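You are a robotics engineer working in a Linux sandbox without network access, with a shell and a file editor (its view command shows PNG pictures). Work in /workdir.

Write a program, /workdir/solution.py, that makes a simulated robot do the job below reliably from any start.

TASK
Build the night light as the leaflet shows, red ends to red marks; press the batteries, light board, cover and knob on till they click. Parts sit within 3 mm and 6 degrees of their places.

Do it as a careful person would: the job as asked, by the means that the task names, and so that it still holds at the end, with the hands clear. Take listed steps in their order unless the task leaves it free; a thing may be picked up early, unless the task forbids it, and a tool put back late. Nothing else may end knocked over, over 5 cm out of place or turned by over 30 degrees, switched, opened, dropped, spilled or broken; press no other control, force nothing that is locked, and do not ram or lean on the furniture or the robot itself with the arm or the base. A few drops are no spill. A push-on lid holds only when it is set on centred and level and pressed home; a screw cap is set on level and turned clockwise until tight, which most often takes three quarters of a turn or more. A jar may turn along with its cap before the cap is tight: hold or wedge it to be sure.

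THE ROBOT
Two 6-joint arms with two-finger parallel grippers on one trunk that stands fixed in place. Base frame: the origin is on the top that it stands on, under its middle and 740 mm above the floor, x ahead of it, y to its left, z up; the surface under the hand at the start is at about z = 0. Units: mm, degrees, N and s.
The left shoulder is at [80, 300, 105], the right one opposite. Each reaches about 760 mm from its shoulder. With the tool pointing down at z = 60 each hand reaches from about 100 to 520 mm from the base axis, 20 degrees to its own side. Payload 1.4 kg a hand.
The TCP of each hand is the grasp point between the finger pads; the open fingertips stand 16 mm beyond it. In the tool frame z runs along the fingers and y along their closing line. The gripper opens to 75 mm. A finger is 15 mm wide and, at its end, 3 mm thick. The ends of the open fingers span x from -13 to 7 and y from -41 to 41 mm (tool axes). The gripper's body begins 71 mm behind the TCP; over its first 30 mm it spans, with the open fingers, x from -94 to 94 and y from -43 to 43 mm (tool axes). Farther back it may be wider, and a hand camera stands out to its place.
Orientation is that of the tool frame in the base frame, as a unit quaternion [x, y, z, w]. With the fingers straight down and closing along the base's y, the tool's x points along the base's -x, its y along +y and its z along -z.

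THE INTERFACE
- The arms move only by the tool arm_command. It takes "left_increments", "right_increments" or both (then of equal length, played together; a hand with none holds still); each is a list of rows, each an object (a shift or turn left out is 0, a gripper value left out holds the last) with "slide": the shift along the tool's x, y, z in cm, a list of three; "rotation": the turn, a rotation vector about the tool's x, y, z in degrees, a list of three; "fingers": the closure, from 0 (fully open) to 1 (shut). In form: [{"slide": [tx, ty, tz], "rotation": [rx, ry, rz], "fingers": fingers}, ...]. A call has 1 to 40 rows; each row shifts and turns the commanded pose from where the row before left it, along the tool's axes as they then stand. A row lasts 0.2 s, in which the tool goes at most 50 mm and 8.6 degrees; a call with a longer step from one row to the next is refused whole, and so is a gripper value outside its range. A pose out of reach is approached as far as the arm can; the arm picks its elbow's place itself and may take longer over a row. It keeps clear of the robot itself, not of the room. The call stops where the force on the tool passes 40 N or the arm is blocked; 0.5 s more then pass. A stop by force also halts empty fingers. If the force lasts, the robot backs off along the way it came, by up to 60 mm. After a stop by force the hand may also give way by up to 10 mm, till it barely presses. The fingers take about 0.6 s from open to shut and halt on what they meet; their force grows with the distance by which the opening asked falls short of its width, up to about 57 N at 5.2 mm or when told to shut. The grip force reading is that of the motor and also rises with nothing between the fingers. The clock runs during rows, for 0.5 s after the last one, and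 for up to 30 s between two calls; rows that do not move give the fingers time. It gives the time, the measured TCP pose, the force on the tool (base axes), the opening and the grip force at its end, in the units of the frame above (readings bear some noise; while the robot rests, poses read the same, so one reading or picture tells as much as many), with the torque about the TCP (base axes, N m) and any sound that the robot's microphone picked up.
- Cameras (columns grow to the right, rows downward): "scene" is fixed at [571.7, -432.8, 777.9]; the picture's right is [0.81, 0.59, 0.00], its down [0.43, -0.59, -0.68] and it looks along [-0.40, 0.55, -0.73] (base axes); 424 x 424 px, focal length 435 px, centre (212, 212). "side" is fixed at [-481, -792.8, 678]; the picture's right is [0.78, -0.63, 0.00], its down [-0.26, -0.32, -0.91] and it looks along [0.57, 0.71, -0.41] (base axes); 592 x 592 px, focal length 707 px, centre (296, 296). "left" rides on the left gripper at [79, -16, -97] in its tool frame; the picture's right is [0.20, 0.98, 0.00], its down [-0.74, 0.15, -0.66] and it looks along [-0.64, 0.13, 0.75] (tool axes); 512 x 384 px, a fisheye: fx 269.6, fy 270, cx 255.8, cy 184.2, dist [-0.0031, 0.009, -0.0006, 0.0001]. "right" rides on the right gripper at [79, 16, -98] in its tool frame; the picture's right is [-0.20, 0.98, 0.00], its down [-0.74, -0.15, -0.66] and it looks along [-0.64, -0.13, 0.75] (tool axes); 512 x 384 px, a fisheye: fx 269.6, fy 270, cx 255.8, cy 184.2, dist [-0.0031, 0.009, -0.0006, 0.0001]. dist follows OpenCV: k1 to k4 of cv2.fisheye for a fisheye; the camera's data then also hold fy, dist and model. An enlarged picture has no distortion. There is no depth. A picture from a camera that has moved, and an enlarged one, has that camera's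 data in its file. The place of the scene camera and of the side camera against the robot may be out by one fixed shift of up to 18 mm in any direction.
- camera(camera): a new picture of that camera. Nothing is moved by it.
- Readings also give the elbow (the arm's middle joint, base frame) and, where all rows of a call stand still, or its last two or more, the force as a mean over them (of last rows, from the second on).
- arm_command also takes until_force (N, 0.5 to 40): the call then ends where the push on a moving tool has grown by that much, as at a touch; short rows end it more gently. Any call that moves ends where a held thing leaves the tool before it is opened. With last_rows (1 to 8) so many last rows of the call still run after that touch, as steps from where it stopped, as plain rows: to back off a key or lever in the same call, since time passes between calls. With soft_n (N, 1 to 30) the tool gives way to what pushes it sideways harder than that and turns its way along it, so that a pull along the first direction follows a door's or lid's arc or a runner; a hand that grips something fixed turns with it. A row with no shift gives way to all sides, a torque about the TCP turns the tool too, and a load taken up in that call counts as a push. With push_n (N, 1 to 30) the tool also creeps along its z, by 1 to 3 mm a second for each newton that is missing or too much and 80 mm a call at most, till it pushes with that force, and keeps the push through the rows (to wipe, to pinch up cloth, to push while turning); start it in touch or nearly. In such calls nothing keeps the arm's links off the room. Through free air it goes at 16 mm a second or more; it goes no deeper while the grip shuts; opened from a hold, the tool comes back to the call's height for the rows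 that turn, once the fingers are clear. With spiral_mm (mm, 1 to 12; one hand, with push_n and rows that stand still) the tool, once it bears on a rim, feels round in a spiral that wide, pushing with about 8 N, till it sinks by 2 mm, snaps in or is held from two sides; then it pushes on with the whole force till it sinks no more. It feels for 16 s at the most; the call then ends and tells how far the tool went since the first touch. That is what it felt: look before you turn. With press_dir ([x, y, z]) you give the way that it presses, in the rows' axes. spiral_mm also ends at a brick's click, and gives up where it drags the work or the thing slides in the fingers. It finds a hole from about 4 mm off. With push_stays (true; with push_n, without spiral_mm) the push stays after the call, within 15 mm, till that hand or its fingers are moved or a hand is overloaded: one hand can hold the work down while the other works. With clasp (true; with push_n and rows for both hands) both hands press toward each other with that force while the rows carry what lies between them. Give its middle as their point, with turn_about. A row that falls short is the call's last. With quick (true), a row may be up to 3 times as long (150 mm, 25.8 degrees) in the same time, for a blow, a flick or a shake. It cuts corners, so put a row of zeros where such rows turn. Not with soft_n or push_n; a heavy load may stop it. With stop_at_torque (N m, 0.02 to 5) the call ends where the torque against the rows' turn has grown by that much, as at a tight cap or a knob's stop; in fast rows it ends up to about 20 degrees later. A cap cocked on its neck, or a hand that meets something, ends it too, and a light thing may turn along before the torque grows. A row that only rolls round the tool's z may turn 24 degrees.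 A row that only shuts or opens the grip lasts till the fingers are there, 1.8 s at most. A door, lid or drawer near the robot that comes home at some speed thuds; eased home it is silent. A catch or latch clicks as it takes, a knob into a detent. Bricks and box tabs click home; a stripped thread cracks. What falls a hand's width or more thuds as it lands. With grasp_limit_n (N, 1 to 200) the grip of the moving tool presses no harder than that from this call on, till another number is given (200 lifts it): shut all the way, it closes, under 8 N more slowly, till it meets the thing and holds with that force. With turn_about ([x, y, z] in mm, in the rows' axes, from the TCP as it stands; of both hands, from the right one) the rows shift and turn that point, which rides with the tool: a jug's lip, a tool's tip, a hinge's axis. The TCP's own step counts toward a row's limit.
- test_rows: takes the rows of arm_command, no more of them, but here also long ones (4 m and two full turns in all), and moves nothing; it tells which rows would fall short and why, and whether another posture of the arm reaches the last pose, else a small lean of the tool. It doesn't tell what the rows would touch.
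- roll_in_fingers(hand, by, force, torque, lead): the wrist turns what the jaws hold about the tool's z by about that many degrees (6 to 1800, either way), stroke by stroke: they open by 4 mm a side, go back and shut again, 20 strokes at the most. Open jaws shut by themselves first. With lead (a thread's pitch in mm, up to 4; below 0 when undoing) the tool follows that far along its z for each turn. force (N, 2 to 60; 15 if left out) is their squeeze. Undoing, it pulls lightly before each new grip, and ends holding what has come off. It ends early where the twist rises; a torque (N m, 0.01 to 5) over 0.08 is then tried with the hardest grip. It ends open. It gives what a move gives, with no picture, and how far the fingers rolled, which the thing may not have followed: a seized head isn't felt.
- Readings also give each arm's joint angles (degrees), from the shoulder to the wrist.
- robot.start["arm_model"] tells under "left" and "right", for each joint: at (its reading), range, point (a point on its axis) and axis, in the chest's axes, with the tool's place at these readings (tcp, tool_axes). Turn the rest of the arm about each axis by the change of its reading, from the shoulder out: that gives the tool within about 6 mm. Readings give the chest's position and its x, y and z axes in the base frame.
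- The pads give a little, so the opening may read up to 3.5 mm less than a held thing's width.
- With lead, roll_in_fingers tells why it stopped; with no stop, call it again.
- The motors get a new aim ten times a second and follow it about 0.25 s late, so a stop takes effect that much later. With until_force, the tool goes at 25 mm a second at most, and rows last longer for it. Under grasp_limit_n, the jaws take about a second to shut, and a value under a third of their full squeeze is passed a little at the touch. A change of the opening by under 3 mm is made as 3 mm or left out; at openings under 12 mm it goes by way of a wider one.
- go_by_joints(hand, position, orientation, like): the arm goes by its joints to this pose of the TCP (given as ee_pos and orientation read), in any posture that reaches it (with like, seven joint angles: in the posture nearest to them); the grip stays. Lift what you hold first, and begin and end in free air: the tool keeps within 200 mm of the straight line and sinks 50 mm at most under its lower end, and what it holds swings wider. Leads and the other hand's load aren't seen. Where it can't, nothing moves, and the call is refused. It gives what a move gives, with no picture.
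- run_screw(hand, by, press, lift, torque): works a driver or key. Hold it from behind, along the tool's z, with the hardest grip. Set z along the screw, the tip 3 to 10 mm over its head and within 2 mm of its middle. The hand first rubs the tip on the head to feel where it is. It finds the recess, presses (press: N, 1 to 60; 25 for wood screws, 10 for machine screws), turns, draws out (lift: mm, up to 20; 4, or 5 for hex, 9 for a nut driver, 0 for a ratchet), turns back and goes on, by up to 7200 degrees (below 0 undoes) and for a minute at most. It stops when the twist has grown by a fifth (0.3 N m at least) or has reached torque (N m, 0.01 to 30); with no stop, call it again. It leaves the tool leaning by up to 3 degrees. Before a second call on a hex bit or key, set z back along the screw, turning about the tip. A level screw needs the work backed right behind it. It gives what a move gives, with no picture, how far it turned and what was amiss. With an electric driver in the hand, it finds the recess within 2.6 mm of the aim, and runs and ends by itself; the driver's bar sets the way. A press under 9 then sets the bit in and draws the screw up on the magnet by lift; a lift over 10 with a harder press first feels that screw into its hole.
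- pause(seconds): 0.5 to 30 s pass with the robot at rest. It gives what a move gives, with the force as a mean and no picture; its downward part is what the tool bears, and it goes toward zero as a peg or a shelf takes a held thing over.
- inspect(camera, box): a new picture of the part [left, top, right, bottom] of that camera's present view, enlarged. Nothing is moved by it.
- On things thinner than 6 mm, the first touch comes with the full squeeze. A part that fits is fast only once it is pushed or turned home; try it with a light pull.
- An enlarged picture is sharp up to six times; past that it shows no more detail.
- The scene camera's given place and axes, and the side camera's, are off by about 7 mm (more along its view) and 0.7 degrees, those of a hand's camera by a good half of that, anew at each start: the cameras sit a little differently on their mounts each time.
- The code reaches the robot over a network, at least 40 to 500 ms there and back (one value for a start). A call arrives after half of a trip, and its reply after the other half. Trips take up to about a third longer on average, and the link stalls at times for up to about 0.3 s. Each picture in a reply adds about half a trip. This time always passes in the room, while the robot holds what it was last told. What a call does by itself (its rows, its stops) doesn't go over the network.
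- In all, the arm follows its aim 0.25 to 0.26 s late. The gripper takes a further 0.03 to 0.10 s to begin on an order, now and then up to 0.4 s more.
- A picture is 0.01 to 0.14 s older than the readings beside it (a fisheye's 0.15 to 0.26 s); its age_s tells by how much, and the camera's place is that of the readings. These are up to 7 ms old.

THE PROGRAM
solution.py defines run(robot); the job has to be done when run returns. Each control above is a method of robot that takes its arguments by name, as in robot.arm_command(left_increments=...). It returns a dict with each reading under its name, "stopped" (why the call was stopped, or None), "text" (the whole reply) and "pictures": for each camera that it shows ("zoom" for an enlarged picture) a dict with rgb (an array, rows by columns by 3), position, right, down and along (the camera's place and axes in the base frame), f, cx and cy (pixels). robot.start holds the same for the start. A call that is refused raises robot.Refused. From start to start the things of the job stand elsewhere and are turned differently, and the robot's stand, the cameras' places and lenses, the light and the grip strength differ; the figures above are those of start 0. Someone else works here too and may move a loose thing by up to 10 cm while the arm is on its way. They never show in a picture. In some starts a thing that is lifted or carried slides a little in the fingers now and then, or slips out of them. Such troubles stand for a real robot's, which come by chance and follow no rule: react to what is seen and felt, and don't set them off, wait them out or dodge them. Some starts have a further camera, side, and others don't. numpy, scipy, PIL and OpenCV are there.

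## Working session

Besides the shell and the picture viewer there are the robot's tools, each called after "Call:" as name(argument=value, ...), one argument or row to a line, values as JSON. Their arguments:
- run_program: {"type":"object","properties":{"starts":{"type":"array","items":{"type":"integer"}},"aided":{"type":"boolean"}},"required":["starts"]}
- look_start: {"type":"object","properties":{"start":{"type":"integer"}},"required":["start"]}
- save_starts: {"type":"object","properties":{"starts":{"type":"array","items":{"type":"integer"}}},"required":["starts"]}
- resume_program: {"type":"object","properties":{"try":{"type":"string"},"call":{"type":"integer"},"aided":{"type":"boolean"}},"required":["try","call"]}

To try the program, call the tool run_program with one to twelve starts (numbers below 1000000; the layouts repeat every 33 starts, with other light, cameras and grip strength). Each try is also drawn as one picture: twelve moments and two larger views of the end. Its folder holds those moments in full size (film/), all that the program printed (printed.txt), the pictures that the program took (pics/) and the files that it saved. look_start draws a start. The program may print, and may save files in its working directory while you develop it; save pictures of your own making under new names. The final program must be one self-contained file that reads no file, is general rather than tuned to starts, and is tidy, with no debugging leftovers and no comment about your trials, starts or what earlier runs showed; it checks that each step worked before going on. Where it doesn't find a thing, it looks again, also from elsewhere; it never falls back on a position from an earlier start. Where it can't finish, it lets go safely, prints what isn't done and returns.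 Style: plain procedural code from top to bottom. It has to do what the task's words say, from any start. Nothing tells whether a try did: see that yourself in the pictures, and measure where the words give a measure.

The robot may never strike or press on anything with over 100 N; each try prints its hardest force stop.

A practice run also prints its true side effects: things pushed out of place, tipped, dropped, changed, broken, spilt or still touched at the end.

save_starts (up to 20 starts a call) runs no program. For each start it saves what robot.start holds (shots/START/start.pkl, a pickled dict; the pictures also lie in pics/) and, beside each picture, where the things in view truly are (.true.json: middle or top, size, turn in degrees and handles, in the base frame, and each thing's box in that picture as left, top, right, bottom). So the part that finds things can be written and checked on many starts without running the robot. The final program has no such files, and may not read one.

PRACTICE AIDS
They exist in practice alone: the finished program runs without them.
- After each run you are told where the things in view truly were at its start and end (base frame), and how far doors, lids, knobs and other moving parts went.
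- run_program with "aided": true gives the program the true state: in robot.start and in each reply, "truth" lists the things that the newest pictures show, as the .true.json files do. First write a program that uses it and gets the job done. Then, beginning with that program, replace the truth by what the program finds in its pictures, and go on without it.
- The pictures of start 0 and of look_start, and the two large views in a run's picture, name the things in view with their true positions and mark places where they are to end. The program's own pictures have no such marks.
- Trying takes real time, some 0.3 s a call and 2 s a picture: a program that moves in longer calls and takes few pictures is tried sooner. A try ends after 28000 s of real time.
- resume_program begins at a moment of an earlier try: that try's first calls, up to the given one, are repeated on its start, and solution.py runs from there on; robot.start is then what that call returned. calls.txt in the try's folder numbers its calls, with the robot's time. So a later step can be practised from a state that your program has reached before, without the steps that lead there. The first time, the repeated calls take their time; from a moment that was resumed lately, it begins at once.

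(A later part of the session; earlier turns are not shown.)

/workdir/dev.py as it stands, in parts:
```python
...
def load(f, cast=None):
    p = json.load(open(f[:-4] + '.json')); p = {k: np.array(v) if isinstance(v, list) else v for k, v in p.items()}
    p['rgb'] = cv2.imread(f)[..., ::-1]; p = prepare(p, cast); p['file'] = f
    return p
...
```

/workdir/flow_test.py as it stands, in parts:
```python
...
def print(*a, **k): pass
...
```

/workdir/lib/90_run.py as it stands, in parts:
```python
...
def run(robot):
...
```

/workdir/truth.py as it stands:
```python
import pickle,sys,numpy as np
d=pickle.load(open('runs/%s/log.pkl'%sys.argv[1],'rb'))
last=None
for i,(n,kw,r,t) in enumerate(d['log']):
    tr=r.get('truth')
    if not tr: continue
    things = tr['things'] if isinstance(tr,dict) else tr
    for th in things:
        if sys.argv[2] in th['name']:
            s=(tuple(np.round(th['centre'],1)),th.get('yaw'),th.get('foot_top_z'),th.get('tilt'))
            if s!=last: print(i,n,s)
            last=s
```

Call:
run_program(
  starts=[47,49,50,51,52,53,54,55,56,57,58,62],
)

```text
start 47: the program ran to its end; ended at 583 s after 304 calls; force stops 0; side effects: none; picture: runs/018_start47/film.png
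truly, at the start (base frame, mm): lamp base middle [245.0, -170.0, 27.0], turned -74.0 degrees; wave panel middle [175.0, -419.0, 31.0], turned -88.0 degrees; hill panel middle [221.0, -417.0, 43.0], turned -88.0 degrees; mountain panel middle [267.0, -415.0, 56.0], turned -88.0 degrees; sun panel middle [311.0, -414.0, 70.0], turned -88.0 degrees; battery middle [319.0, 88.0, 7.0], turned -31.0 degrees; battery middle [239.0, 136.0, 7.0], turned 61.0 degrees; light board middle [397.0, -80.0, 8.0], turned 89.0 degrees; slotted cover middle [132.0, 49.0, 22.0], turned -85.0 degrees; dimmer knob middle [406.0, 218.0, 9.0], turned -169.0 degrees; battery rest middle [260.0, 230.0, 7.0], turned 0.0 degrees; panel rack middle [244.0, -416.0, 10.0], turned -88.0 degrees
truly, at the end (base frame, mm): lamp base middle [246.0, -171.0, 27.0], turned -75.0 degrees; wave panel middle [248.0, -171.0, 65.0], turned -74.0 degrees; hill panel middle [259.0, -168.0, 77.0], turned -75.0 degrees; mountain panel middle [269.0, -165.0, 90.0], turned -75.0 degrees; sun panel middle [280.0, -161.0, 104.0], turned 106.0 degrees; battery middle [208.0, -140.0, 28.0], turned -74.0 degrees; battery middle [230.0, -217.0, 28.0], turned -74.0 degrees; light board middle [264.0, -166.0, 24.0], turned -74.0 degrees; slotted cover middle [246.0, -171.0, 32.0], turned -74.0 degrees; dimmer knob middle [219.0, -179.0, 51.0], turned 3.0 degrees; panel rack middle [243.0, -416.0, 10.0], turned -88.0 degrees; battery rest middle [260.0, 230.0, 7.0], turned 0.0 degrees; leaflet middle [601.0, -266.0, 133.0], turned -95.0 degrees
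Trying again: the knob has moved
Trying again: the left hand found no way
The night light is built.
calls 304 cpu 50

start 49: the program ran to its end; ended at 720 s after 387 calls; force stops 0; side effects: none; picture: runs/018_start49/film.png
truly, at the start (base frame, mm): lamp base middle [214.0, 67.0, 27.0], turned -15.0 degrees; wave panel middle [224.0, -181.0, 31.0], turned -106.0 degrees; hill panel middle [268.0, -194.0, 43.0], turned -106.0 degrees; mountain panel middle [313.0, -207.0, 56.0], turned -106.0 degrees; sun panel middle [355.0, -219.0, 70.0], turned -106.0 degrees; battery middle [352.0, 205.0, 7.0], turned -56.0 degrees; battery middle [259.0, 328.0, 7.0], turned -172.0 degrees; light board middle [380.0, 90.0, 8.0], turned 161.0 degrees; slotted cover middle [233.0, 239.0, 22.0], turned -9.0 degrees; dimmer knob middle [306.0, 509.0, 9.0], turned -142.0 degrees; panel rack middle [290.0, -200.0, 10.0], turned -106.0 degrees; battery rest middle [260.0, 430.0, 7.0], turned 0.0 degrees; leaflet middle [590.0, -26.0, 133.0], turned -95.0 degrees
truly, at the end (base frame, mm): lamp base middle [213.0, 67.0, 27.0], turned -14.0 degrees; wave panel middle [214.0, 69.0, 65.0], turned 166.0 degrees; hill panel middle [217.0, 80.0, 77.0], turned -14.0 degrees; mountain panel middle [219.0, 91.0, 90.0], turned -15.0 degrees; sun panel middle [222.0, 101.0, 104.0], turned -14.0 degrees; battery middle [168.0, 50.0, 27.0], turned -15.0 degrees; battery middle [245.0, 30.0, 28.0], turned -14.0 degrees; light board middle [218.0, 85.0, 24.0], turned -14.0 degrees; slotted cover middle [213.0, 67.0, 32.0], turned -14.0 degrees; dimmer knob middle [206.0, 40.0, 51.0], turned 142.0 degrees; panel rack middle [290.0, -200.0, 10.0], turned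 -106.0 degrees; battery rest middle [260.0, 430.0, 7.0], turned 0.0 degrees
Trying again: the fingers missed the sun
The night light is built.
calls 387 cpu 73

start 50: the program ran to its end; ended at 930 s after 485 calls; force stops 0; side effects: none; picture: runs/018_start50/film.png
truly, at the start (base frame, mm): lamp base middle [348.0, -186.0, 27.0], turned -77.0 degrees; wave panel middle [188.0, -426.0, 31.0], turned -81.0 degrees; hill panel middle [233.0, -419.0, 43.0], turned -81.0 degrees; mountain panel middle [279.0, -412.0, 56.0], turned -81.0 degrees; sun panel middle [323.0, -405.0, 70.0], turned -81.0 degrees; battery middle [455.0, 208.0, 7.0], turned -147.0 degrees; battery middle [222.0, 337.0, 7.0], turned -121.0 degrees; light board middle [308.0, 33.0, 8.0], turned -1.0 degrees; slotted cover middle [160.0, -14.0, 22.0], turned 152.0 degrees; dimmer knob middle [367.0, 241.0, 9.0], turned 145.0 degrees; battery rest middle [260.0, 230.0, 7.0], turned 0.0 degrees; panel rack middle [256.0, -415.0, 10.0], turned -81.0 degrees; leaflet middle [578.0, -92.0, 133.0], turned -93.0 degrees
truly, at the end (base frame, mm): lamp base middle [354.0, -207.0, 27.0], turned -80.0 degrees; wave panel middle [356.0, -206.0, 65.0], turned -80.0 degrees; hill panel middle [367.0, -204.0, 77.0], turned 100.0 degrees; mountain panel middle [378.0, -203.0, 90.0], turned 100.0 degrees; sun panel middle [389.0, -201.0, 104.0], turned -80.0 degrees; battery middle [333.0, -251.0, 27.0], turned -79.0 degrees; battery middle [319.0, -173.0, 28.0], turned -80.0 degrees; light board middle [372.0, -204.0, 24.0], turned -80.0 degrees; slotted cover middle [354.0, -207.0, 32.0], turned -80.0 degrees; dimmer knob middle [326.0, -212.0, 51.0], turned 66.0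 degrees; battery rest middle [260.0, 230.0, 7.0], turned 0.0 degrees; panel rack middle [271.0, -410.0, 10.0], turned -81.0 degrees
Trying again: the hill is not seen at its place
The night light is built.
calls 485 cpu 90

start 51: the program ran to its end; ended at 375 s after 180 calls; force stops 1, the hardest at 41 N; side effects: none; picture: runs/018_start51/film.png
truly, at the start (base frame, mm): lamp base middle [446.0, 118.0, 27.0], turned 158.0 degrees; wave panel middle [249.0, -31.0, 31.0], turned -127.0 degrees; hill panel middle [286.0, -58.0, 43.0], turned -127.0 degrees; mountain panel middle [323.0, -86.0, 56.0], turned -127.0 degrees; sun panel middle [358.0, -113.0, 70.0], turned -127.0 degrees; battery middle [488.0, 483.0, 7.0], turned 158.0 degrees; battery middle [593.0, 316.0, 7.0], turned -144.0 degrees; light board middle [567.0, 230.0, 8.0], turned -60.0 degrees; slotted cover middle [396.0, 344.0, 22.0], turned -119.0 degrees; dimmer knob middle [495.0, 303.0, 9.0], turned 25.0 degrees; panel rack middle [304.0, -72.0, 10.0], turned -127.0 degrees; battery rest middle [527.0, 571.0, 7.0], turned -21.0 degrees; leaflet middle [659.0, 11.0, 133.0], turned -138.0 degrees
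truly, at the end (base frame, mm): lamp base middle [446.0, 118.0, 27.0], turned 158.0 degrees; wave panel middle [249.0, -31.0, 31.0], turned -127.0 degrees; hill panel middle [286.0, -58.0, 43.0], turned -127.0 degrees; mountain panel middle [323.0, -86.0, 56.0], turned -127.0 degrees; sun panel middle [358.0, -113.0, 70.0], turned -127.0 degrees; battery middle [419.0, 159.0, 27.0], turned 158.0 degrees; battery middle [493.0, 129.0, 27.0], turned 157.0 degrees; light board middle [274.0, 263.0, 40.0], turned 89.0 degrees; slotted cover middle [320.0, 311.0, 22.0], turned -120.0 degrees; dimmer knob middle [495.0, 303.0, 9.0], turned 25.0 degrees; panel rack middle [304.0, -72.0, 10.0], turned -127.0 degrees
Trying again: the second battery slipped out of the fingers
Trying again: the board is not where it was
Stopped: the board was not found
Not fitted: board, cover, knob, wave, hill, mountain, sun
calls 180 cpu 53

start 52: the program ran to its end; ended at 536 s after 293 calls; force stops 0; side effects: none; picture: runs/018_start52/film.png
truly, at the start (base frame, mm): lamp base middle [236.0, -22.0, 27.0], turned 177.0 degrees; wave panel middle [305.0, -233.0, 31.0], turned -66.0 degrees; hill panel middle [347.0, -214.0, 43.0], turned -66.0 degrees; mountain panel middle [389.0, -195.0, 56.0], turned -66.0 degrees; sun panel middle [430.0, -177.0, 70.0], turned -66.0 degrees; battery middle [359.0, 404.0, 7.0], turned 71.0 degrees; battery middle [532.0, 426.0, 7.0], turned 171.0 degrees; light board middle [127.0, 129.0, 8.0], turned -101.0 degrees; slotted cover middle [332.0, 141.0, 22.0], turned 39.0 degrees; dimmer knob middle [184.0, 258.0, 9.0], turned -96.0 degrees; panel rack middle [368.0, -204.0, 10.0], turned -66.0 degrees; battery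 rest middle [260.0, 430.0, 7.0], turned 0.0 degrees; leaflet middle [580.0, 59.0, 133.0], turned -89.0 degrees
truly, at the end (base frame, mm): lamp base middle [236.0, -22.0, 27.0], turned 178.0 degrees; wave panel middle [236.0, -24.0, 65.0], turned 178.0 degrees; hill panel middle [236.0, -35.0, 77.0], turned -2.0 degrees; mountain panel middle [236.0, -46.0, 90.0], turned -2.0 degrees; sun panel middle [235.0, -57.0, 104.0], turned -2.0 degrees; battery middle [277.0, 5.0, 27.0], turned 178.0 degrees; battery middle [197.0, 8.0, 28.0], turned 178.0 degrees; light board middle [236.0, -41.0, 24.0], turned 178.0 degrees; slotted cover middle [236.0, -22.0, 32.0], turned 178.0 degrees; dimmer knob middle [237.0, 6.0, 51.0], turned 67.0 degrees; battery rest middle [260.0, 430.0, 7.0], turned 0.0 degrees; panel rack middle [365.0, -206.0, 10.0], turned -66.0 degrees
The night light is built.
calls 293 cpu 52

start 53: the program ran to its end; ended at 525 s after 300 calls; force stops 0; side effects: none; picture: runs/018_start53/film.png
truly, at the start (base frame, mm): lamp base middle [217.0, -178.0, 27.0], turned -60.0 degrees; wave panel middle [202.0, -355.0, 31.0], turned -110.0 degrees; hill panel middle [245.0, -371.0, 43.0], turned -110.0 degrees; mountain panel middle [288.0, -387.0, 56.0], turned -110.0 degrees; sun panel middle [330.0, -402.0, 70.0], turned -110.0 degrees; battery middle [112.0, 176.0, 7.0], turned -152.0 degrees; battery middle [239.0, 342.0, 7.0], turned 40.0 degrees; light board middle [509.0, 108.0, 8.0], turned -121.0 degrees; slotted cover middle [175.0, 29.0, 22.0], turned 10.0 degrees; dimmer knob middle [346.0, 114.0, 9.0], turned 62.0 degrees; battery rest middle [260.0, 230.0, 7.0], turned 0.0 degrees; panel rack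 middle [266.0, -379.0, 10.0], turned -110.0 degrees
truly, at the end (base frame, mm): lamp base middle [218.0, -179.0, 27.0], turned -60.0 degrees; wave panel middle [220.0, -178.0, 65.0], turned 121.0 degrees; hill panel middle [230.0, -173.0, 77.0], turned -59.0 degrees; mountain panel middle [239.0, -167.0, 90.0], turned -60.0 degrees; sun panel middle [249.0, -161.0, 104.0], turned -60.0 degrees; battery middle [174.0, -159.0, 27.0], turned -59.0 degrees; battery middle [214.0, -228.0, 27.0], turned -60.0 degrees; light board middle [234.0, -170.0, 24.0], turned -60.0 degrees; slotted cover middle [218.0, -179.0, 32.0], turned -60.0 degrees; dimmer knob middle [194.0, -193.0, 51.0], turned 64.0 degrees; panel rack middle [266.0, -379.0, 10.0], turned -110.0 degrees; battery rest middle [260.0, 230.0, 7.0], turned 0.0 degrees; leaflet middle [552.0, -209.0, 133.0], turned -94.0 degrees
Trying again: the base has moved
The night light is built.
calls 300 cpu 48

start 54: the program ran to its end; ended at 786 s after 366 calls; force stops 0; side effects: none; picture: runs/018_start54/film.png
truly, at the start (base frame, mm): lamp base middle [135.0, -99.0, 27.0], turned -14.0 degrees; wave panel middle [283.0, -375.0, 31.0], turned -101.0 degrees; hill panel middle [328.0, -384.0, 43.0], turned -101.0 degrees; mountain panel middle [373.0, -393.0, 56.0], turned -101.0 degrees; sun panel middle [417.0, -401.0, 70.0], turned -101.0 degrees; battery middle [342.0, -128.0, 7.0], turned 149.0 degrees; battery middle [381.0, 297.0, 7.0], turned 68.0 degrees; light board middle [400.0, -37.0, 8.0], turned 90.0 degrees; slotted cover middle [227.0, 59.0, 22.0], turned -15.0 degrees; dimmer knob middle [409.0, 86.0, 9.0], turned -8.0 degrees; battery rest middle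 [260.0, 230.0, 7.0], turned 0.0 degrees; panel rack middle [351.0, -388.0, 10.0], turned -101.0 degrees; leaflet middle [615.0, -62.0, 133.0], turned -89.0 degrees
truly, at the end (base frame, mm): lamp base middle [136.0, -98.0, 27.0], turned -14.0 degrees; wave panel middle [136.0, -96.0, 65.0], turned -14.0 degrees; hill panel middle [138.0, -85.0, 77.0], turned -14.0 degrees; mountain panel middle [141.0, -74.0, 90.0], turned 166.0 degrees; sun panel middle [144.0, -64.0, 104.0], turned -14.0 degrees; battery middle [90.0, -115.0, 28.0], turned -14.0 degrees; battery middle [167.0, -135.0, 28.0], turned -14.0 degrees; light board middle [140.0, -80.0, 24.0], turned -14.0 degrees; slotted cover middle [136.0, -98.0, 32.0], turned -14.0 degrees; dimmer knob middle [129.0, -125.0, 51.0], turned 22.0 degrees; battery rest middle [260.0, 230.0, 7.0], turned 0.0 degrees; panel rack middle [350.0, -388.0, 10.0], turned -101.0 degrees
Trying again: the sun is not seen at its place
Trying again: the sun is not where it was
The night light is built.
calls 366 cpu 65

start 55: the program ran to its end; ended at 743 s after 418 calls; force stops 0; side effects: none; picture: runs/018_start55/film.png
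truly, at the start (base frame, mm): lamp base middle [312.0, -202.0, 27.0], turned 169.0 degrees; wave panel middle [130.0, -420.0, 31.0], turned -88.0 degrees; hill panel middle [176.0, -418.0, 43.0], turned -88.0 degrees; mountain panel middle [222.0, -417.0, 56.0], turned -88.0 degrees; sun panel middle [267.0, -416.0, 70.0], turned -88.0 degrees; battery middle [350.0, 60.0, 7.0], turned 152.0 degrees; battery middle [432.0, 32.0, 7.0], turned -14.0 degrees; light board middle [459.0, 156.0, 8.0], turned -159.0 degrees; slotted cover middle [206.0, 19.0, 22.0], turned -39.0 degrees; dimmer knob middle [30.0, 174.0, 9.0], turned -46.0 degrees; panel rack middle [199.0, -418.0, 10.0], turned -88.0 degrees; battery rest middle [260.0, 230.0, 7.0], turned 0.0 degrees
truly, at the end (base frame, mm): lamp base middle [313.0, -202.0, 27.0], turned 170.0 degrees; wave panel middle [313.0, -204.0, 65.0], turned -10.0 degrees; hill panel middle [311.0, -215.0, 77.0], turned -10.0 degrees; mountain panel middle [309.0, -226.0, 90.0], turned -10.0 degrees; sun panel middle [307.0, -237.0, 104.0], turned -10.0 degrees; light board middle [310.0, -220.0, 24.0], turned 169.0 degrees; slotted cover middle [313.0, -202.0, 32.0], turned 170.0 degrees; dimmer knob middle [318.0, -174.0, 51.0], turned -13.0 degrees; battery rest middle [260.0, 230.0, 7.0], turned 0.0 degrees; panel rack middle [199.0, -418.0, 10.0], turned -88.0 degrees
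Trying again: the knob is not where it was
Trying again: the fingers missed the knob
Trying again: the fingers missed the knob
Trying again: the knob has moved
Trying again: the fingers missed the knob
Trying again: the fingers missed the knob
Trying again: the fingers missed the knob
Trying again: the knob is not where it was
The night light is built.
calls 418 cpu 64

start 56: the program ran to its end; ended at 543 s after 281 calls; force stops 0; side effects: none; picture: runs/018_start56/film.png
truly, at the start (base frame, mm): lamp base middle [207.0, -154.0, 27.0], turned -10.0 degrees; wave panel middle [309.0, -391.0, 31.0], turned -63.0 degrees; hill panel middle [350.0, -370.0, 43.0], turned -63.0 degrees; mountain panel middle [391.0, -349.0, 56.0], turned -63.0 degrees; sun panel middle [434.0, -327.0, 70.0], turned -63.0 degrees; battery middle [364.0, 337.0, 7.0], turned 123.0 degrees; battery middle [223.0, 109.0, 7.0], turned -19.0 degrees; light board middle [61.0, 113.0, 8.0], turned -139.0 degrees; slotted cover middle [206.0, 5.0, 22.0], turned -169.0 degrees; dimmer knob middle [418.0, -37.0, 9.0], turned -102.0 degrees; panel rack middle [371.0, -359.0, 10.0], turned -63.0 degrees; battery rest middle [260.0, 230.0, 7.0], turned 0.0 degrees; leaflet middle [598.0, -96.0, 133.0], turned -92.0 degrees
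truly, at the end (base frame, mm): lamp base middle [207.0, -154.0, 27.0], turned -10.0 degrees; wave panel middle [208.0, -152.0, 65.0], turned -10.0 degrees; hill panel middle [210.0, -141.0, 77.0], turned -10.0 degrees; mountain panel middle [211.0, -130.0, 90.0], turned -10.0 degrees; sun panel middle [214.0, -120.0, 104.0], turned -10.0 degrees; battery middle [242.0, -189.0, 28.0], turned -10.0 degrees; battery middle [163.0, -175.0, 27.0], turned -10.0 degrees; light board middle [211.0, -136.0, 24.0], turned -10.0 degrees; slotted cover middle [207.0, -154.0, 32.0], turned -10.0 degrees; dimmer knob middle [203.0, -182.0, 51.0], turned 142.0 degrees; battery rest middle [260.0, 230.0, 7.0], turned 0.0 degrees; panel rack middle [370.0, -360.0, 10.0], turned -63.0 degrees
Trying again: the first battery has moved
The night light is built.
calls 281 cpu 51

start 57: the program ran to its end; ended at 1538 s after 983 calls; force stops 0; side effects: none; picture: runs/018_start57/film.png
truly, at the start (base frame, mm): lamp base middle [391.0, 204.0, 27.0], turned 68.0 degrees; wave panel middle [211.0, 32.0, 31.0], turned -96.0 degrees; hill panel middle [257.0, 27.0, 43.0], turned -96.0 degrees; mountain panel middle [302.0, 22.0, 56.0], turned -96.0 degrees; sun panel middle [347.0, 17.0, 70.0], turned -96.0 degrees; battery middle [368.0, 613.0, 7.0], turned 27.0 degrees; battery middle [391.0, 554.0, 7.0], turned 7.0 degrees; light board middle [505.0, 597.0, 8.0], turned -4.0 degrees; slotted cover middle [272.0, 441.0, 22.0], turned 87.0 degrees; dimmer knob middle [184.0, 504.0, 9.0], turned 130.0 degrees; battery rest middle [260.0, 630.0, 7.0], turned 0.0 degrees; panel rack middle [279.0, 25.0, 10.0], turned -96.0 degrees
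truly, at the end (base frame, mm): lamp base middle [391.0, 203.0, 27.0], turned 69.0 degrees; wave panel middle [389.0, 204.0, 65.0], turned 69.0 degrees; hill panel middle [378.0, 208.0, 77.0], turned -111.0 degrees; mountain panel middle [368.0, 212.0, 90.0], turned -111.0 degrees; sun panel middle [355.0, 217.0, 104.0], turned -111.0 degrees; battery middle [431.0, 230.0, 28.0], turned 69.0 degrees; battery middle [403.0, 156.0, 28.0], turned 68.0 degrees; light board middle [373.0, 210.0, 24.0], turned 69.0 degrees; slotted cover middle [391.0, 203.0, 32.0], turned 69.0 degrees; dimmer knob middle [417.0, 193.0, 51.0], turned -159.0 degrees; panel rack middle [273.0, 25.0, 10.0], turned -97.0 degrees; battery rest middle [260.0, 630.0, 7.0], turned 0.0 degrees
Trying again: the board is not where it was
Trying again: the fingers missed the sun
Trying again: the fingers missed the sun
The night light is built.
calls 983 cpu 112

start 58: the program ran to its end; ended at 707 s after 369 calls; force stops 0; side effects: none; picture: runs/018_start58/film.png
truly, at the start (base frame, mm): lamp base middle [301.0, -4.0, 27.0], turned -151.0 degrees; wave panel middle [255.0, -220.0, 31.0], turned -120.0 degrees; hill panel middle [295.0, -243.0, 43.0], turned -120.0 degrees; mountain panel middle [334.0, -267.0, 56.0], turned -120.0 degrees; sun panel middle [373.0, -289.0, 70.0], turned -120.0 degrees; battery middle [-39.0, 226.0, 7.0], turned 19.0 degrees; battery middle [384.0, 227.0, 7.0], turned 42.0 degrees; light board middle [381.0, 417.0, 8.0], turned 124.0 degrees; slotted cover middle [258.0, 218.0, 22.0], turned -93.0 degrees; dimmer knob middle [148.0, 37.0, 9.0], turned -164.0 degrees; panel rack middle [314.0, -255.0, 10.0], turned -120.0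 degrees; battery rest middle [210.0, 380.0, 7.0], turned 0.0 degrees; leaflet middle [573.0, 36.0, 133.0], turned -92.0 degrees
truly, at the end (base frame, mm): lamp base middle [301.0, -3.0, 27.0], turned -151.0 degrees; wave panel middle [302.0, -5.0, 65.0], turned -151.0 degrees; hill panel middle [307.0, -15.0, 77.0], turned -151.0 degrees; mountain panel middle [313.0, -24.0, 90.0], turned -151.0 degrees; sun panel middle [318.0, -34.0, 104.0], turned -151.0 degrees; battery middle [252.0, 2.0, 27.0], turned -151.0 degrees; battery middle [322.0, 41.0, 27.0], turned -151.0 degrees; light board middle [310.0, -20.0, 24.0], turned -151.0 degrees; slotted cover middle [301.0, -3.0, 32.0], turned -151.0 degrees; dimmer knob middle [287.0, 21.0, 51.0], turned 30.0 degrees; battery rest middle [210.0, 380.0, 7.0], turned 0.0 degrees; panel rack middle [314.0, -255.0, 10.0], turned -120.0 degrees
Trying again: the second battery is not where it was
The night light is built.
calls 369 cpu 58

start 62: the program ran to its end; ended at 614 s after 348 calls; force stops 0; side effects: none; picture: runs/018_start62/film.png
truly, at the start (base frame, mm): lamp base middle [315.0, -88.0, 27.0], turned -54.0 degrees; wave panel middle [425.0, -327.0, 31.0], turned -47.0 degrees; hill panel middle [458.0, -295.0, 43.0], turned -47.0 degrees; mountain panel middle [492.0, -264.0, 56.0], turned -47.0 degrees; sun panel middle [524.0, -233.0, 70.0], turned -47.0 degrees; battery middle [-94.0, 119.0, 7.0], turned -177.0 degrees; battery middle [60.0, -131.0, 7.0], turned 48.0 degrees; light board middle [102.0, -73.0, 8.0], turned 134.0 degrees; slotted cover middle [217.0, -225.0, 22.0], turned 150.0 degrees; dimmer knob middle [215.0, -1.0, 9.0], turned -54.0 degrees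; panel rack middle [475.0, -279.0, 10.0], turned -47.0 degrees; leaflet middle [548.0, 123.0, 133.0], turned -51.0 degrees; battery rest middle [21.0, 134.0, 7.0], turned 45.0 degrees
truly, at the end (base frame, mm): lamp base middle [315.0, -88.0, 27.0], turned -54.0 degrees; wave panel middle [317.0, -87.0, 65.0], turned -53.0 degrees; hill panel middle [326.0, -80.0, 77.0], turned -53.0 degrees; mountain panel middle [335.0, -73.0, 90.0], turned 126.0 degrees; sun panel middle [341.0, -69.0, 104.0], turned 126.0 degrees; battery middle [269.0, -73.0, 28.0], turned -54.0 degrees; light board middle [330.0, -77.0, 24.0], turned -54.0 degrees; slotted cover middle [315.0, -88.0, 32.0], turned -54.0 degrees; dimmer knob middle [292.0, -105.0, 51.0], turned 88.0 degrees; panel rack middle [473.0, -281.0, 10.0], turned -46.0 degrees; battery rest middle [21.0, 134.0, 7.0], turned 45.0 degrees; leaflet middle [548.0, 123.0, 133.0], turned -51.0 degrees
The night light is built.
calls 348 cpu 67
```

```bash
cd /workdir
grep -v "mark \|leaflet" runs/018_start51/said.txt | cut -c1-160 | sed -n '/===== board/,$p' | head -70
```

```text
[98 205s] ===== board left score -13 False out [0. 0. 1.] pitch 25
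[100 210s]   #33 observe board share 1.00 n 289 odd 1 moved [-0.2 -0.1 -0.3 -0.2 -0.4  0.4]
[102 212s]   #34 observe board share 0.99 n 368 odd 2 moved [-1.   0.4  0.8  0.1  0.   0.2]
[106 220s]     unsettled [ 0.5 -0.4 -2.3  0.   0.1 -0.1]
[107 222s] closed board 35.1 [ 0.1  0.9 -0.3 -0.1  0.1  0. ]
[109 224s]   #35 held board share 0.86 n 298 odd -1 moved [-1.  -0.1  0.6 -0.   0.   0.1]
[109 224s] halt board [293.7 263.9   0. ]
[111 236s]   #36 held board share 0.80 n 274 odd -1 moved [-0.  -0.   0.1  0.1 -0.1  0.2]
[113 244s]   STOPPED stopped in row 15 (left hand): the force on the tool passed its limit at 41 N (the readings are from after the stop); the commanded pose is
[117 250s]   MOVED? board 528.1685229455439
[117 250s]   #37 UNSEEN board share 0.85 n 202 odd 518 moved [ 5.3  6.3 33.3  0.5 -0.5 -0.8]
[117 250s] ===== board left score 130 True out [0. 0. 1.] pitch 5
[119 256s]   MOVED? board 296.55202742500313
[119 256s]   #38 UNSEEN board share 0.99 n 147 odd 296 moved [ 5.2  4.6 31.9  1.1 -1.  -0.3]
[119 256s] SETBACK the board is not where it was
[122 258s]   #39 found 0.64 False board share 0.98 n 285 odd 158 moved [ -8.4  21.2  31.5   1.1  -1.1 -12.2]
[125 265s]   #40 found 0.62 False board share 1.00 n 292 odd 81 moved [ -5.6   6.   31.6   1.3  -1.  -12.4]
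[128 273s]   #41 found 0.60 False board share 0.77 n 210 odd 169 moved [ 22.5  23.4  32.4   1.1   0.4 -12.9]
[131 278s]   #42 found 0.60 False board share 0.86 n 233 odd 165 moved [ 21.7  12.5  31.8   1.2   0.1 -13. ]
[134 283s]   #43 found 0.59 False board share 0.83 n 241 odd 149 moved [15.8 13.2 31.1  1.4  0.9 11.3]
[137 290s]   #44 found 0.63 False board share 0.92 n 268 odd 142 moved [-2.2 17.2 32.1  1.4 -0.2 11.7]
[140 295s]   #45 found 0.60 False board share 1.00 n 306 odd 144 moved [-12.1   5.7  31.1   1.4  -0.9  -0.3]
[143 300s]   #46 found 0.65 False board share 0.98 n 303 odd 105 moved [-12.9   0.1  31.    1.4  -0.8  11.5]
[152 317s]   #47 found 0.58 False board share 0.90 n 276 odd 92 moved [ 3.1 -7.4 32.1 -0.4  0.6 -0.3]
[158 332s]   #48 found 0.57 False board share 0.69 n 223 odd -1 moved [30.3  9.3 31.8  1.1  0.8 11.1]
[164 343s]   #49 found 0.57 False board share 0.98 n 265 odd 143 moved [ -1.   22.   31.2   0.7  -1.5 -12.1]
[167 348s]   #50 found 0.47 False board share 0.45 n 111 odd -1 moved [-0.3 -3.7 -3.2 -0.2  0.9 11.1]
[170 352s]   #51 found 0.60 False board share 0.99 n 235 odd 97 moved [ -7.9  18.1  29.9   0.7  -1.5 -12.1]
[173 357s]   #52 found 0.65 False board share 0.98 n 280 odd 163 moved [-10.6  18.   31.7   1.3  -1.2   0. ]
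[176 364s]   #53 found 0.60 False board share 1.00 n 306 odd 149 moved [ -8.5  13.   31.3   1.2  -1.  -12.2]
[179 369s]   #54 found 0.65 False board share 0.97 n 300 odd 127 moved [-11.2  -2.5  31.9   1.2  -0.5  11.6]
```

```bash
cd /workdir; grep -v "mark \|leaflet" runs/018_start55/said.txt | cut -c1-150 | sed -n '/===== knob/,/===== wave/p' | head -80
```

```text
[172 295s] ===== knob left score 110 True out [0. 0. 1.] pitch 25
[175 303s]   #54 UNSEEN knob share 0.59 n 13 odd -1 moved [-27.2 -18.4  30.8  -5.3  -0.2  -0.1]
[175 303s] SETBACK the knob is not where it was
[178 306s]   #55 found 0.83 True knob share 0.82 n 64 odd 4 moved [-1.2 -0.1  0.7 -1.9  1.8 -7.8]
[178 306s] ===== knob right score 146 True out [0. 0. 1.] pitch 0
[181 316s]   #56 observe knob share 0.90 n 27 odd 4 moved [12.5 29.9  2.8  0.3  0.2 -0.7]
[184 321s]   #57 observe knob share 0.87 n 103 odd 8 moved [-1.5 -1.   2.   0.  -0.3  3.7]
[186 322s]   #58 observe knob share 0.89 n 119 odd 10 moved [-0.9  0.1  2.1 -0.  -0.6  4.2]
[190 329s]     unsettled [-3.  17.8 14.9 -3.  -0.5 -0.6]
[190 329s] closed knob 36.2 [-3.2 17.9 15.  -2.9 -0.5 -0.8]
[192 332s] SETBACK the fingers missed the knob
[197 344s]   #59 found 0.76 True knob share 0.75 n 61 odd 1 moved [-1.1  0.3 -0.3  0.3 -1.6 -2.2]
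[197 344s] ===== knob left score 109 True out [0. 0. 1.] pitch 25
[200 351s]   #60 observe knob share 0.94 n 77 odd 2 moved [ 1.   0.3  1.6 -0.5 -2.3 -1.9]
[203 356s]   #61 UNSEEN knob share 0.47 n 45 odd -1 moved [-8.7 -1.2 17.3 -6.1  3.6 -2.2]
[205 362s]   #62 observe knob share 0.92 n 66 odd 5 moved [ -2.4 -10.3   4.9  -2.8   1.2  -1.1]
[210 373s]     unsettled [-12.1  -3.4   6.1   0.6  -1.8   0.4]
[210 373s] closed knob 36.0 [-12.4  -3.1   5.4   0.8  -1.6   0.4]
[212 376s] SETBACK the fingers missed the knob
[216 380s]   #63 found 0.49 True knob share 0.73 n 62 odd 38 moved [ 0.8  1.7  4.6 10.9 -4.6 -1.3]
[216 380s] ===== knob right score 116 True out [0. 0. 1.] pitch 35
[219 394s]   #64 observe knob share 0.97 n 116 odd 14 moved [ 7.  -1.6  2.2 -0.6  0.1 -3. ]
[219 394s] SETBACK the knob has moved
[219 394s] ===== knob left score 109 True out [0. 0. 1.] pitch 20
[222 408s]   #65 observe knob share 0.64 n 67 odd 6 moved [-2.2  2.1  4.5 -3.   0.6 -0.5]
[224 410s]   #66 observe knob share 0.77 n 94 odd 1 moved [-0.7  0.9  3.6  0.4 -0.7  0.4]
[228 415s]     unsettled [-5.6 -1.8  3.1  0.2 -1.   0.1]
[228 415s] closed knob 36.0 [-5.9 -2.   1.8  0.5 -0.9  0.2]
[230 418s] SETBACK the fingers missed the knob
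[233 421s]   #67 found 0.83 True knob share 0.93 n 89 odd 1 moved [-2.3 -1.8  5.  -1.2 -0.6  1.1]
[233 421s] ===== knob left score 109 True out [0. 0. 1.] pitch 20
[235 425s]   #68 observe knob share 0.69 n 75 odd 1 moved [-0.4 -0.2  3.1 -0.9 -0.3 -0.7]
[237 426s]   #69 observe knob share 0.75 n 92 odd 2 moved [-0.5  0.7  3.3 -1.2 -0.2  0.5]
[241 432s]     unsettled [-4.2 -2.4 -0.1  0.4 -0.8  0.1]
[241 432s] closed knob 36.0 [-4.2 -2.  -0.   0.4 -0.7 -0. ]
[243 436s] SETBACK the fingers missed the knob
[246 439s]   #70 found 0.51 True knob share 0.88 n 81 odd 2 moved [-0.2  0.2  3.1 -1.1 -1.5 -0.4]
[246 439s] ===== knob right score 130 True out [0. 0. 1.] pitch 15
[250 453s]   #71 observe knob share 0.84 n 97 odd 2 moved [0.2 0.6 3.1 0.4 0.4 1.4]
[252 454s]   #72 observe knob share 0.85 n 106 odd 6 moved [0.5 1.  2.9 0.6 0.2 0.4]
[256 461s]     unsettled [-5.7 15.  14.4 -2.2 -0.4 -0.6]
[256 461s] closed knob 36.2 [-4.8 14.8 14.4 -2.4  0.  -0.6]
[258 464s] SETBACK the fingers missed the knob
[263 477s]   #73 found 0.55 True knob share 0.79 n 58 odd 3 moved [ 0.7 -0.2  3.3  0.6 -2.5  0.6]
[263 477s] ===== knob left score 108 True out [0. 0. 1.] pitch 20
[266 482s]   #74 observe knob share 0.80 n 95 odd 3 moved [ 0.5  1.6  4.  -0.3 -1.  -0.1]
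[270 487s]     unsettled [-2.1 -1.4 -0.9  0.2 -0.7  0.1]
[271 488s] closed knob 20.6 [-1.1 -1.2 -0.4  0.2 -0.7  0.1]
[273 490s]   #75 held knob share 0.98 n 79 odd -1 moved [ 0.6 -0.1  3.5  0.5 -1.7 -1.3]
[273 490s] halt knob [415.9 -33.2   0. ]
[275 499s]   #76 held knob share 1.00 n 81 odd -1 moved [-0.1 -0.2  0.6  0.5 -0.3 -0.9]
[281 508s]   #77 observe knob share 0.83 n 65 odd 1 moved [-0.2 -2.2  6.3 -0.9 -0.7  0.2]
[281 508s] ===== knob right score 146 True out [0. 0. 1.] pitch 0
[284 521s]   #78 UNSEEN knob share 0.00 n 0 odd -1 moved [ 0.  0.  0. -0. -0. -0.]
[286 525s]   #79 UNSEEN knob share 0.00 n 0 odd -1 moved [-0. -0. -0.  0. -0.  0.]
[286 525s] SETBACK the knob is not where it was
[290 528s]   #80 found 0.89 True knob share 0.87 n 71 odd 1 moved [ 0.  -0.2  0.6  0.5 -0.4  0.6]
[290 528s] ===== knob right score 146 True out [0. 0. 1.] pitch 0
[292 532s]   #81 observe knob share 0.93 n 117 odd 2 moved [ 0.2 -0.9 -0.2  0.1 -0.7 -1.3]
[295 537s] closed knob 20.5 [ 0.8 -1.3 -0.8  0.1 -0.1  0.1]
[297 539s]   #82 held knob share 0.99 n 78 odd -1 moved [-1.5  0.2  0.7  0.8 -0.9  1.3]
[299 544s]   #83 observe cover share 0.99 n 135 odd 1 moved [-0.6  0.2  0.2 -0.1  0.  -0.2]
[300 544s]   #84 held knob share 0.94 n 73 odd -1 moved [ 0.   0.2  0.   0.7 -0.6  0.7]
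[302 546s]   #85 observe cover share 0.98 n 141 odd 0 moved [-0.2  0.2 -0.  -0.2  0.1 -0. ]
[303 548s] try knob cover (0, 0) 2
[304 550s] down knob [  0.5  -1.9   2.1  -0.1   0.6 104.9] [ 1.  -0.1  3. ]
[306 554s]   pressed 11 True
[311 561s]   #86 observe knob share 0.82 n 110 odd 2 moved [ 0.2 -0.9  0.3  0.2  0.3  2.3]
[311 561s] ===== wave right score 140 True out [0. 0. 1.] pitch 0
```

```bash
cd /workdir; grep -v "mark \|leaflet\|observe\|held\|down \|unsettled" runs/018_start57/said.txt | cut -c1-130 | sed -n '/===== wave/,$p' | head -120
```

```text
[222 363s] ===== wave left score 140 True out [0. 0. 1.] pitch 0
[226 376s] closed wave 3.4 [-1.4  0.1  0.  -0.3 -0.  -0. ]
[239 398s] try wave cover (0, 0) 5
[247 410s] ===== hill left score 132 True out [0. 0. 1.] pitch 0
[251 424s] closed hill 2.9 [-0.3  1.1  0.1 -0.3  0.  -0.1]
[263 442s] try hill cover (0, 0) 5
[271 453s] try hill cover (0, 0) 5
[279 466s] ===== mountain right score 107 True out [0. 0. 1.] pitch 35
[289 495s] closed mountain 2.9 [-0.4  0.3  0.  -0.2  0.1 -0.2]
[298 506s] try mountain rack (0, 0) 5
[305 519s] ===== mountain right score 103 True out [0. 0. 1.] pitch 40
[309 526s] closed mountain 2.9 [ 0.1  0.7 -0.1  0.   0.1  0.2]
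[321 544s] try mountain cover (0, 0) 5
[332 558s] try mountain cover (0, 0) 5
[342 572s] try mountain cover (0, 1.3) 5
[352 584s] try mountain cover (0, -1.3) 5
[364 601s] try mountain cover (1.5, 0.7) 5
[376 617s] try mountain cover (-1.5, -0.7) 5
[388 636s] try mountain rack (0, 0) 5
[395 649s] ===== mountain right score 103 True out [0. 0. 1.] pitch 40
[399 655s] closed mountain 2.9 [-0.3  0.5 -0.8  0.2 -0.3  0.1]
[411 672s] try mountain cover (0, 0) 5
[418 680s] try mountain cover (0, 0) 5
[425 690s] try mountain cover (0, 1.3) 5
[437 706s] try mountain cover (0, -1.3) 5
[445 717s] try mountain cover (1.5, 0.7) 5
[456 731s] try mountain cover (-1.5, -0.7) 5
[470 754s] try mountain rack (0, 0) 5
[477 767s] ===== mountain right score 103 True out [0. 0. 1.] pitch 40
[483 775s] closed mountain 2.9 [ 0.4  0.7 -0.1 -0.1  0.2 -0. ]
[494 790s] try mountain cover (0, 0) 5
[505 804s] try mountain cover (0, 0) 5
[517 821s] try mountain cover (0, 1.3) 5
[523 827s] try mountain cover (0, -1.3) 5
[535 844s] try mountain cover (1.5, 0.7) 5
[547 860s] try mountain cover (-1.5, -0.7) 5
[562 884s] try mountain rack (0, 0) 5
[569 897s] ===== mountain right score 103 True out [0. 0. 1.] pitch 40
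[574 904s] closed mountain 3.1 [-0.4  0.7  0.5 -0.3 -0.1  0. ]
[583 918s] try mountain cover (0, 0) 5
[594 933s] try mountain cover (0, 0) 5
[602 944s] try mountain cover (0, 1.3) 5
[612 956s] try mountain cover (0, -1.3) 5
[624 973s] try mountain cover (1.5, 0.7) 5
[635 988s] try mountain cover (-1.5, -0.7) 5
[649 1010s] try mountain rack (0, 0) 5
[656 1023s] ===== mountain right score 103 True out [0. 0. 1.] pitch 40
[663 1033s] closed mountain 2.9 [-1.   0.4 -0.9  0.  -0.1  0.2]
[675 1051s] try mountain cover (0, 0) 5
[682 1060s] try mountain cover (0, 0) 5
[691 1073s] try mountain cover (0, 1.3) 5
[699 1082s] try mountain cover (0, -1.3) 5
[709 1094s] try mountain cover (1.5, 0.7) 5
[720 1108s] try mountain cover (-1.5, -0.7) 5
[737 1134s] try mountain rack (0, 0) 5
[744 1148s] ===== mountain right score 103 True out [0. 0. 1.] pitch 40
[751 1157s] closed mountain 2.9 [ 0.1  0.8 -0.1 -0.3 -0.1 -0.2]
[765 1176s] try mountain cover (0, 0) 5
[771 1183s] try mountain cover (0, 0) 5
[779 1194s] try mountain cover (0, 1.3) 5
[787 1207s] ===== sun right score 102 True out [0. 0. 1.] pitch 45
[795 1223s] closed sun 17.8 [25.4 17.8  3.5 -3.9  5.1  3.6]
[797 1226s] SETBACK the fingers missed the sun
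[800 1237s]   panel sun [(0.18, array([318.,  20.,  14.]), array([-0.9,  0.3,  0.3])), (0.18, array([338.,  -9., 109.]), array([-0
[801 1237s]   #203 found 0.51 False sun share 0.42 n 57 odd -1 moved [-7.2  1.5 -1.4  0.2 -1.2 -2.3]
[803 1241s]   panel sun [(0.26, array([343.,  32.,  12.]), array([ 1. , -0.2,  0. ])), (0.25, array([378.,  56.,  28.]), array([ 0
[804 1241s]   #204 found 0.66 True sun share 1.00 n 113 odd 0 moved [-7.7 -2.6 -6.2 -1.   6.   1.3]
[806 1246s] ===== sun right score 104 True out [0. 0. 1.] pitch 40
[816 1265s] closed sun 3.1 [ 1.8  0.2  1.7 -0.2  0.5  0.2]
[830 1286s] try sun cover (0, 0) 5
[842 1303s] try sun cover (0, 0) 5
[854 1320s] try sun cover (0, 1.3) 5
[862 1330s] try sun cover (0, -1.3) 5
[874 1346s] try sun cover (1.5, 0.7) 5
[886 1364s] try sun cover (-1.5, -0.7) 5
[902 1393s] try sun rack (0, 0) 5
[915 1413s] try sun rack (0, 0) 5
[922 1426s] ===== sun right score 103 True out [0. 0. 1.] pitch 40
[927 1435s] closed sun 0.0 [-1.2  0.5 -0.  -0.2 -0.2 -0.4]
[929 1439s] SETBACK the fingers missed the sun
[932 1447s]   panel sun [(0.54, array([308.,  71.,  17.]), array([-0.7,  0. ,  0.7])), (0.59, array([352., -22.,  57.]), array([-0
[933 1447s]   #236 found 0.52 False sun share 0.25 n 34 odd -1 moved [-11.3 -44.   11.8 -33.5  15.5   2.2]
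[935 1451s]   panel sun [(0.37, array([418.,  54.,  54.]), array([-0.2,  0.7,  0.7])), (0.36, array([339.,  -6.,  45.]), array([-0
[936 1451s]   #237 found 0.46 False sun share 0.25 n 41 odd -1 moved [ 0.2  3.3  3.3 -2.5 -0.7  0.3]
[938 1455s]   panel sun [(0.49, array([307.,  75.,  21.]), array([-0.7, -0. ,  0.7])), (0.51, array([354., -15.,  62.]), array([-0
[939 1455s]   #238 found 0.55 False sun share 0.20 n 26 odd -1 moved [-14.2  12.5   5.4   6.9   9.2 -20.2]
[941 1458s]   panel sun [(0.47, array([323.,  80.,  21.]), array([-0.5,  0.8, -0.1])), (0.47, array([321.,  78.,  23.]), array([ 0
[942 1458s]   #239 found 0.42 False sun share 0.17 n 29 odd -1 moved [-1.4 -1.8  0.1 -3.8 -4.7 -6.8]
[944 1463s]   panel sun [(0.4, array([343.,  56.,   7.]), array([-1. ,  0.1,  0.1])), (0.38, array([341.,  24., 101.]), array([0.6
[945 1463s]   #240 found 0.67 True sun share 0.90 n 109 odd 0 moved [-8.  -6.6 -5.4 -2.3  3.3  0.4]
[947 1469s] ===== sun left score 106 True out [0. 0. 1.] pitch 0
[951 1479s] closed sun 3.1 [ 1.4  1.2  0.6 -0.   0.1  0.1]
[963 1496s] try sun cover (0, 0) 5
[971 1509s]   #247 UNSEEN sun share 0.47 n 54 odd -1 moved [-1.1  3.2  1.2  1.8  0.3 -2.2]
[976 1524s]   #249 UNSEEN cover share 0.95 n 19 odd -1 moved [-2.4  0.4 -0.6  0.1  0.2 -0.1]
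[977 1524s]   #250 UNSEEN wave share 0.94 n 17 odd -1 moved [-1.9  0.1 -0.2 -0.9  0.4 -0. ]
```

```bash
cd /workdir; grep -v "mark \|leaflet" runs/018_start57/said.txt | cut -c1-130 | sed -n '/^\[279 /,/^\[376 /p' | head -90; python3 - <<'EOF'
import pickle,glob,re,collections
for f in sorted(glob.glob('/workdir/runs/018*/log.pkl')):
    d=pickle.load(open(f,'rb'))
    c=collections.Counter(re.sub(r'[\d.]+','N',m)[50:] for e in d['log'] for m in re.findall(r'out of reach[^\n]*',e[2].get('text','')))
    if c: print(f,dict(c))
EOF
```

```text
[279 466s]   #87 observe hill share 0.96 n 85 odd 0 moved [-0.5 -0.2 -0.  -0.1 -0.1 -0.2]
[279 466s] ===== mountain right score 107 True out [0. 0. 1.] pitch 35
[282 479s]   #88 observe rack share 0.75 n 164 odd 1 moved [-0.1 -4.3 -7.4 -2.2 -1.2  0.6]
[284 488s]   #89 observe rack share 0.81 n 219 odd 11 moved [ 4.1  2.7  2.9 -1.1 -1.   0.3]
[286 490s]   #90 observe rack share 0.80 n 232 odd 2 moved [ 0.5  0.4  0.3 -0.3 -0.3  0.1]
[289 495s] closed mountain 2.9 [-0.4  0.3  0.  -0.2  0.1 -0.2]
[291 497s]   #91 held mountain share 0.95 n 90 odd -1 moved [ 0.1 -0.1 -0.2 -0.  -0.3  0.1]
[293 501s]   #92 observe rack share 0.83 n 202 odd 6 moved [ 0.3 -1.   0.8  0.2 -0.3 -0.3]
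[294 501s]   #93 held mountain share 0.94 n 89 odd -1 moved [-0.4 -0.1  1.2 -0.2 -0.5  0.1]
[296 503s]   #94 observe rack share 0.84 n 198 odd 3 moved [-0.   0.2  1.   0.1 -0.1 -0.3]
[298 506s] try mountain rack (0, 0) 5
[299 508s] down mountain [  -4.9   -0.4   13.    -9.5    0.1 -179.5] [0.3 0.3 0.8]
[300 511s] down mountain [   5.8    0.5   12.3   -9.5    0.1 -179.6] [ 1.3  1.7 -0. ]
[301 512s] down mountain [   4.3   -0.9    8.2   -3.7   -0.  -179.7] [-2.  -1.9 -1.8]
[302 515s] down mountain [  -1.9   -0.7    0.1   -0.5    0.2 -179.5] [-1.1 -1.6 -1.4]
[305 519s] ===== mountain right score 103 True out [0. 0. 1.] pitch 40
[307 522s]   #95 observe rack share 0.78 n 226 odd 6 moved [-0.5 -1.6 -0.4 -0.4 -0.2  0.6]
[309 526s] closed mountain 2.9 [ 0.1  0.7 -0.1  0.   0.1  0.2]
[311 528s]   #96 held mountain share 0.90 n 86 odd -1 moved [ 1.3 -0.  -0.1  0.  -0.1  0.1]
[313 534s]   #97 observe cover share 1.00 n 108 odd 5 moved [-0.1  2.   4.7  0.4 -0.9  0.6]
[314 534s]   #98 held mountain share 0.89 n 85 odd -1 moved [ 1.5 -0.2  0.1 -0.1 -1.1  0.2]
[316 537s]   #99 observe cover share 0.99 n 107 odd 5 moved [-0.  -1.   1.1  0.3 -0.6  0.1]
[321 544s]     unsettled [ 0.1 -0.7 -0.7  0.1  0.2 -0. ]
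[321 544s] try mountain cover (0, 0) 5
[322 546s] down mountain [ 5.7  0.8 15.   0.  -6.1  0.1] [1.  1.6 0.9]
[323 548s] down mountain [-0.2 -0.5 15.9 -0.  -7.2  0. ] [1.7 3.4 0.6]
[325 549s]   #100 held mountain share 0.95 n 88 odd -1 moved [ 0.2 -0.2  0.1 -0.1 -0.3  0.1]
[327 552s]   #101 observe cover share 1.00 n 100 odd 6 moved [ 0.2  2.2 -0.1  0.2 -0.3  0.3]
[332 558s]     unsettled [-2.1  0.5 -2.1 -0.1 -0.  -0.1]
[332 558s] try mountain cover (0, 0) 5
[333 561s] down mountain [ 4.8 -0.2 11.8  0.1 -5.9 -0.1] [1.3 2.1 0.6]
[334 563s] down mountain [ 0.2 -2.5 14.5 -0.4 -7.  -0.3] [2.3 3.6 0.2]
[335 565s] down mountain [-2.5 -0.7 14.3 -0.4 -3.   0.1] [-3.8 -5.3 -2.5]
[337 566s]   #102 held mountain share 0.89 n 84 odd -1 moved [-0.3 -0.2 -0.  -0.   0.3  0.1]
[339 568s]   #103 observe cover share 1.00 n 104 odd 1 moved [ 0.  -0.7  0.5  0.1 -0.3  0. ]
[342 572s] try mountain cover (0, 1.3) 5
[343 574s] down mountain [ 8.2  1.1 16.1 -0.1 -6.8  0. ] [1.5 2.  1.1]
[345 576s]   #104 held mountain share 0.98 n 85 odd -1 moved [ 0.3 -0.2  0.1 -0.1 -0.4  0.1]
[347 578s]   #105 observe cover share 0.99 n 103 odd 3 moved [-0.5 -1.5  0.   0.1 -0.2 -0.1]
[352 584s]     unsettled [ 1.9 -0.8 -0.8  0.1  0.4 -0. ]
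[352 584s] try mountain cover (0, -1.3) 5
[353 587s] down mountain [ 4.1  0.1 11.4  0.1 -5.9  0. ] [2.  2.7 0.8]
[354 589s] down mountain [ 0.5 -0.9 14.4 -0.2 -7.2 -0. ] [2.9 4.7 0.6]
[355 590s] down mountain [-1.9 -0.5 14.2 -0.4 -3.1  0.1] [-0.9 -1.7 -0.6]
[357 592s]   #106 held mountain share 0.83 n 79 odd -1 moved [-0.4 -0.1 -0.9  0.1  0.9  0.1]
[359 594s]   #107 observe cover share 1.00 n 101 odd 1 moved [ 0.1  0.8  0.2  0.2 -0.3 -0. ]
[364 601s]     unsettled [-0.6 -0.7  2.   0.1 -0.2  0.2]
[364 601s] try mountain cover (1.5, 0.7) 5
[365 603s] down mountain [ 7.2  1.3 14.8  0.  -6.1  0.2] [0.9 0.6 0.3]
[366 605s] down mountain [ 0.5 -0.9 13.2 -0.2 -6.8 -0.1] [2.3 3.5 0.1]
[367 607s] down mountain [ 0.3  1.6 12.7 -0.2 -3.   0.2] [-2.6 -4.1 -2.4]
[369 608s]   #108 held mountain share 0.83 n 78 odd -1 moved [ 0.2 -0.2  1.  -0.1 -0.8  0.1]
[371 610s]   #109 observe cover share 0.99 n 104 odd 1 moved [-0.1 -1.   0.2  0.1 -0.1 -0. ]
[376 617s]     unsettled [-0.1 -0.9 -0.2  0.1  0.2 -0. ]
/workdir/runs/018_start53/log.pkl {"w N (row N: the arm would meet the robot's body; short by N mm and N degrees)": 1}
/workdir/runs/018_start55/log.pkl {"w N (row N: the arm would meet the robot's body; short by N mm and N degrees)": 10, 'w N (row N: joint N at its end (N is at the shoulder); short by N mm and N degrees)': 1}
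```

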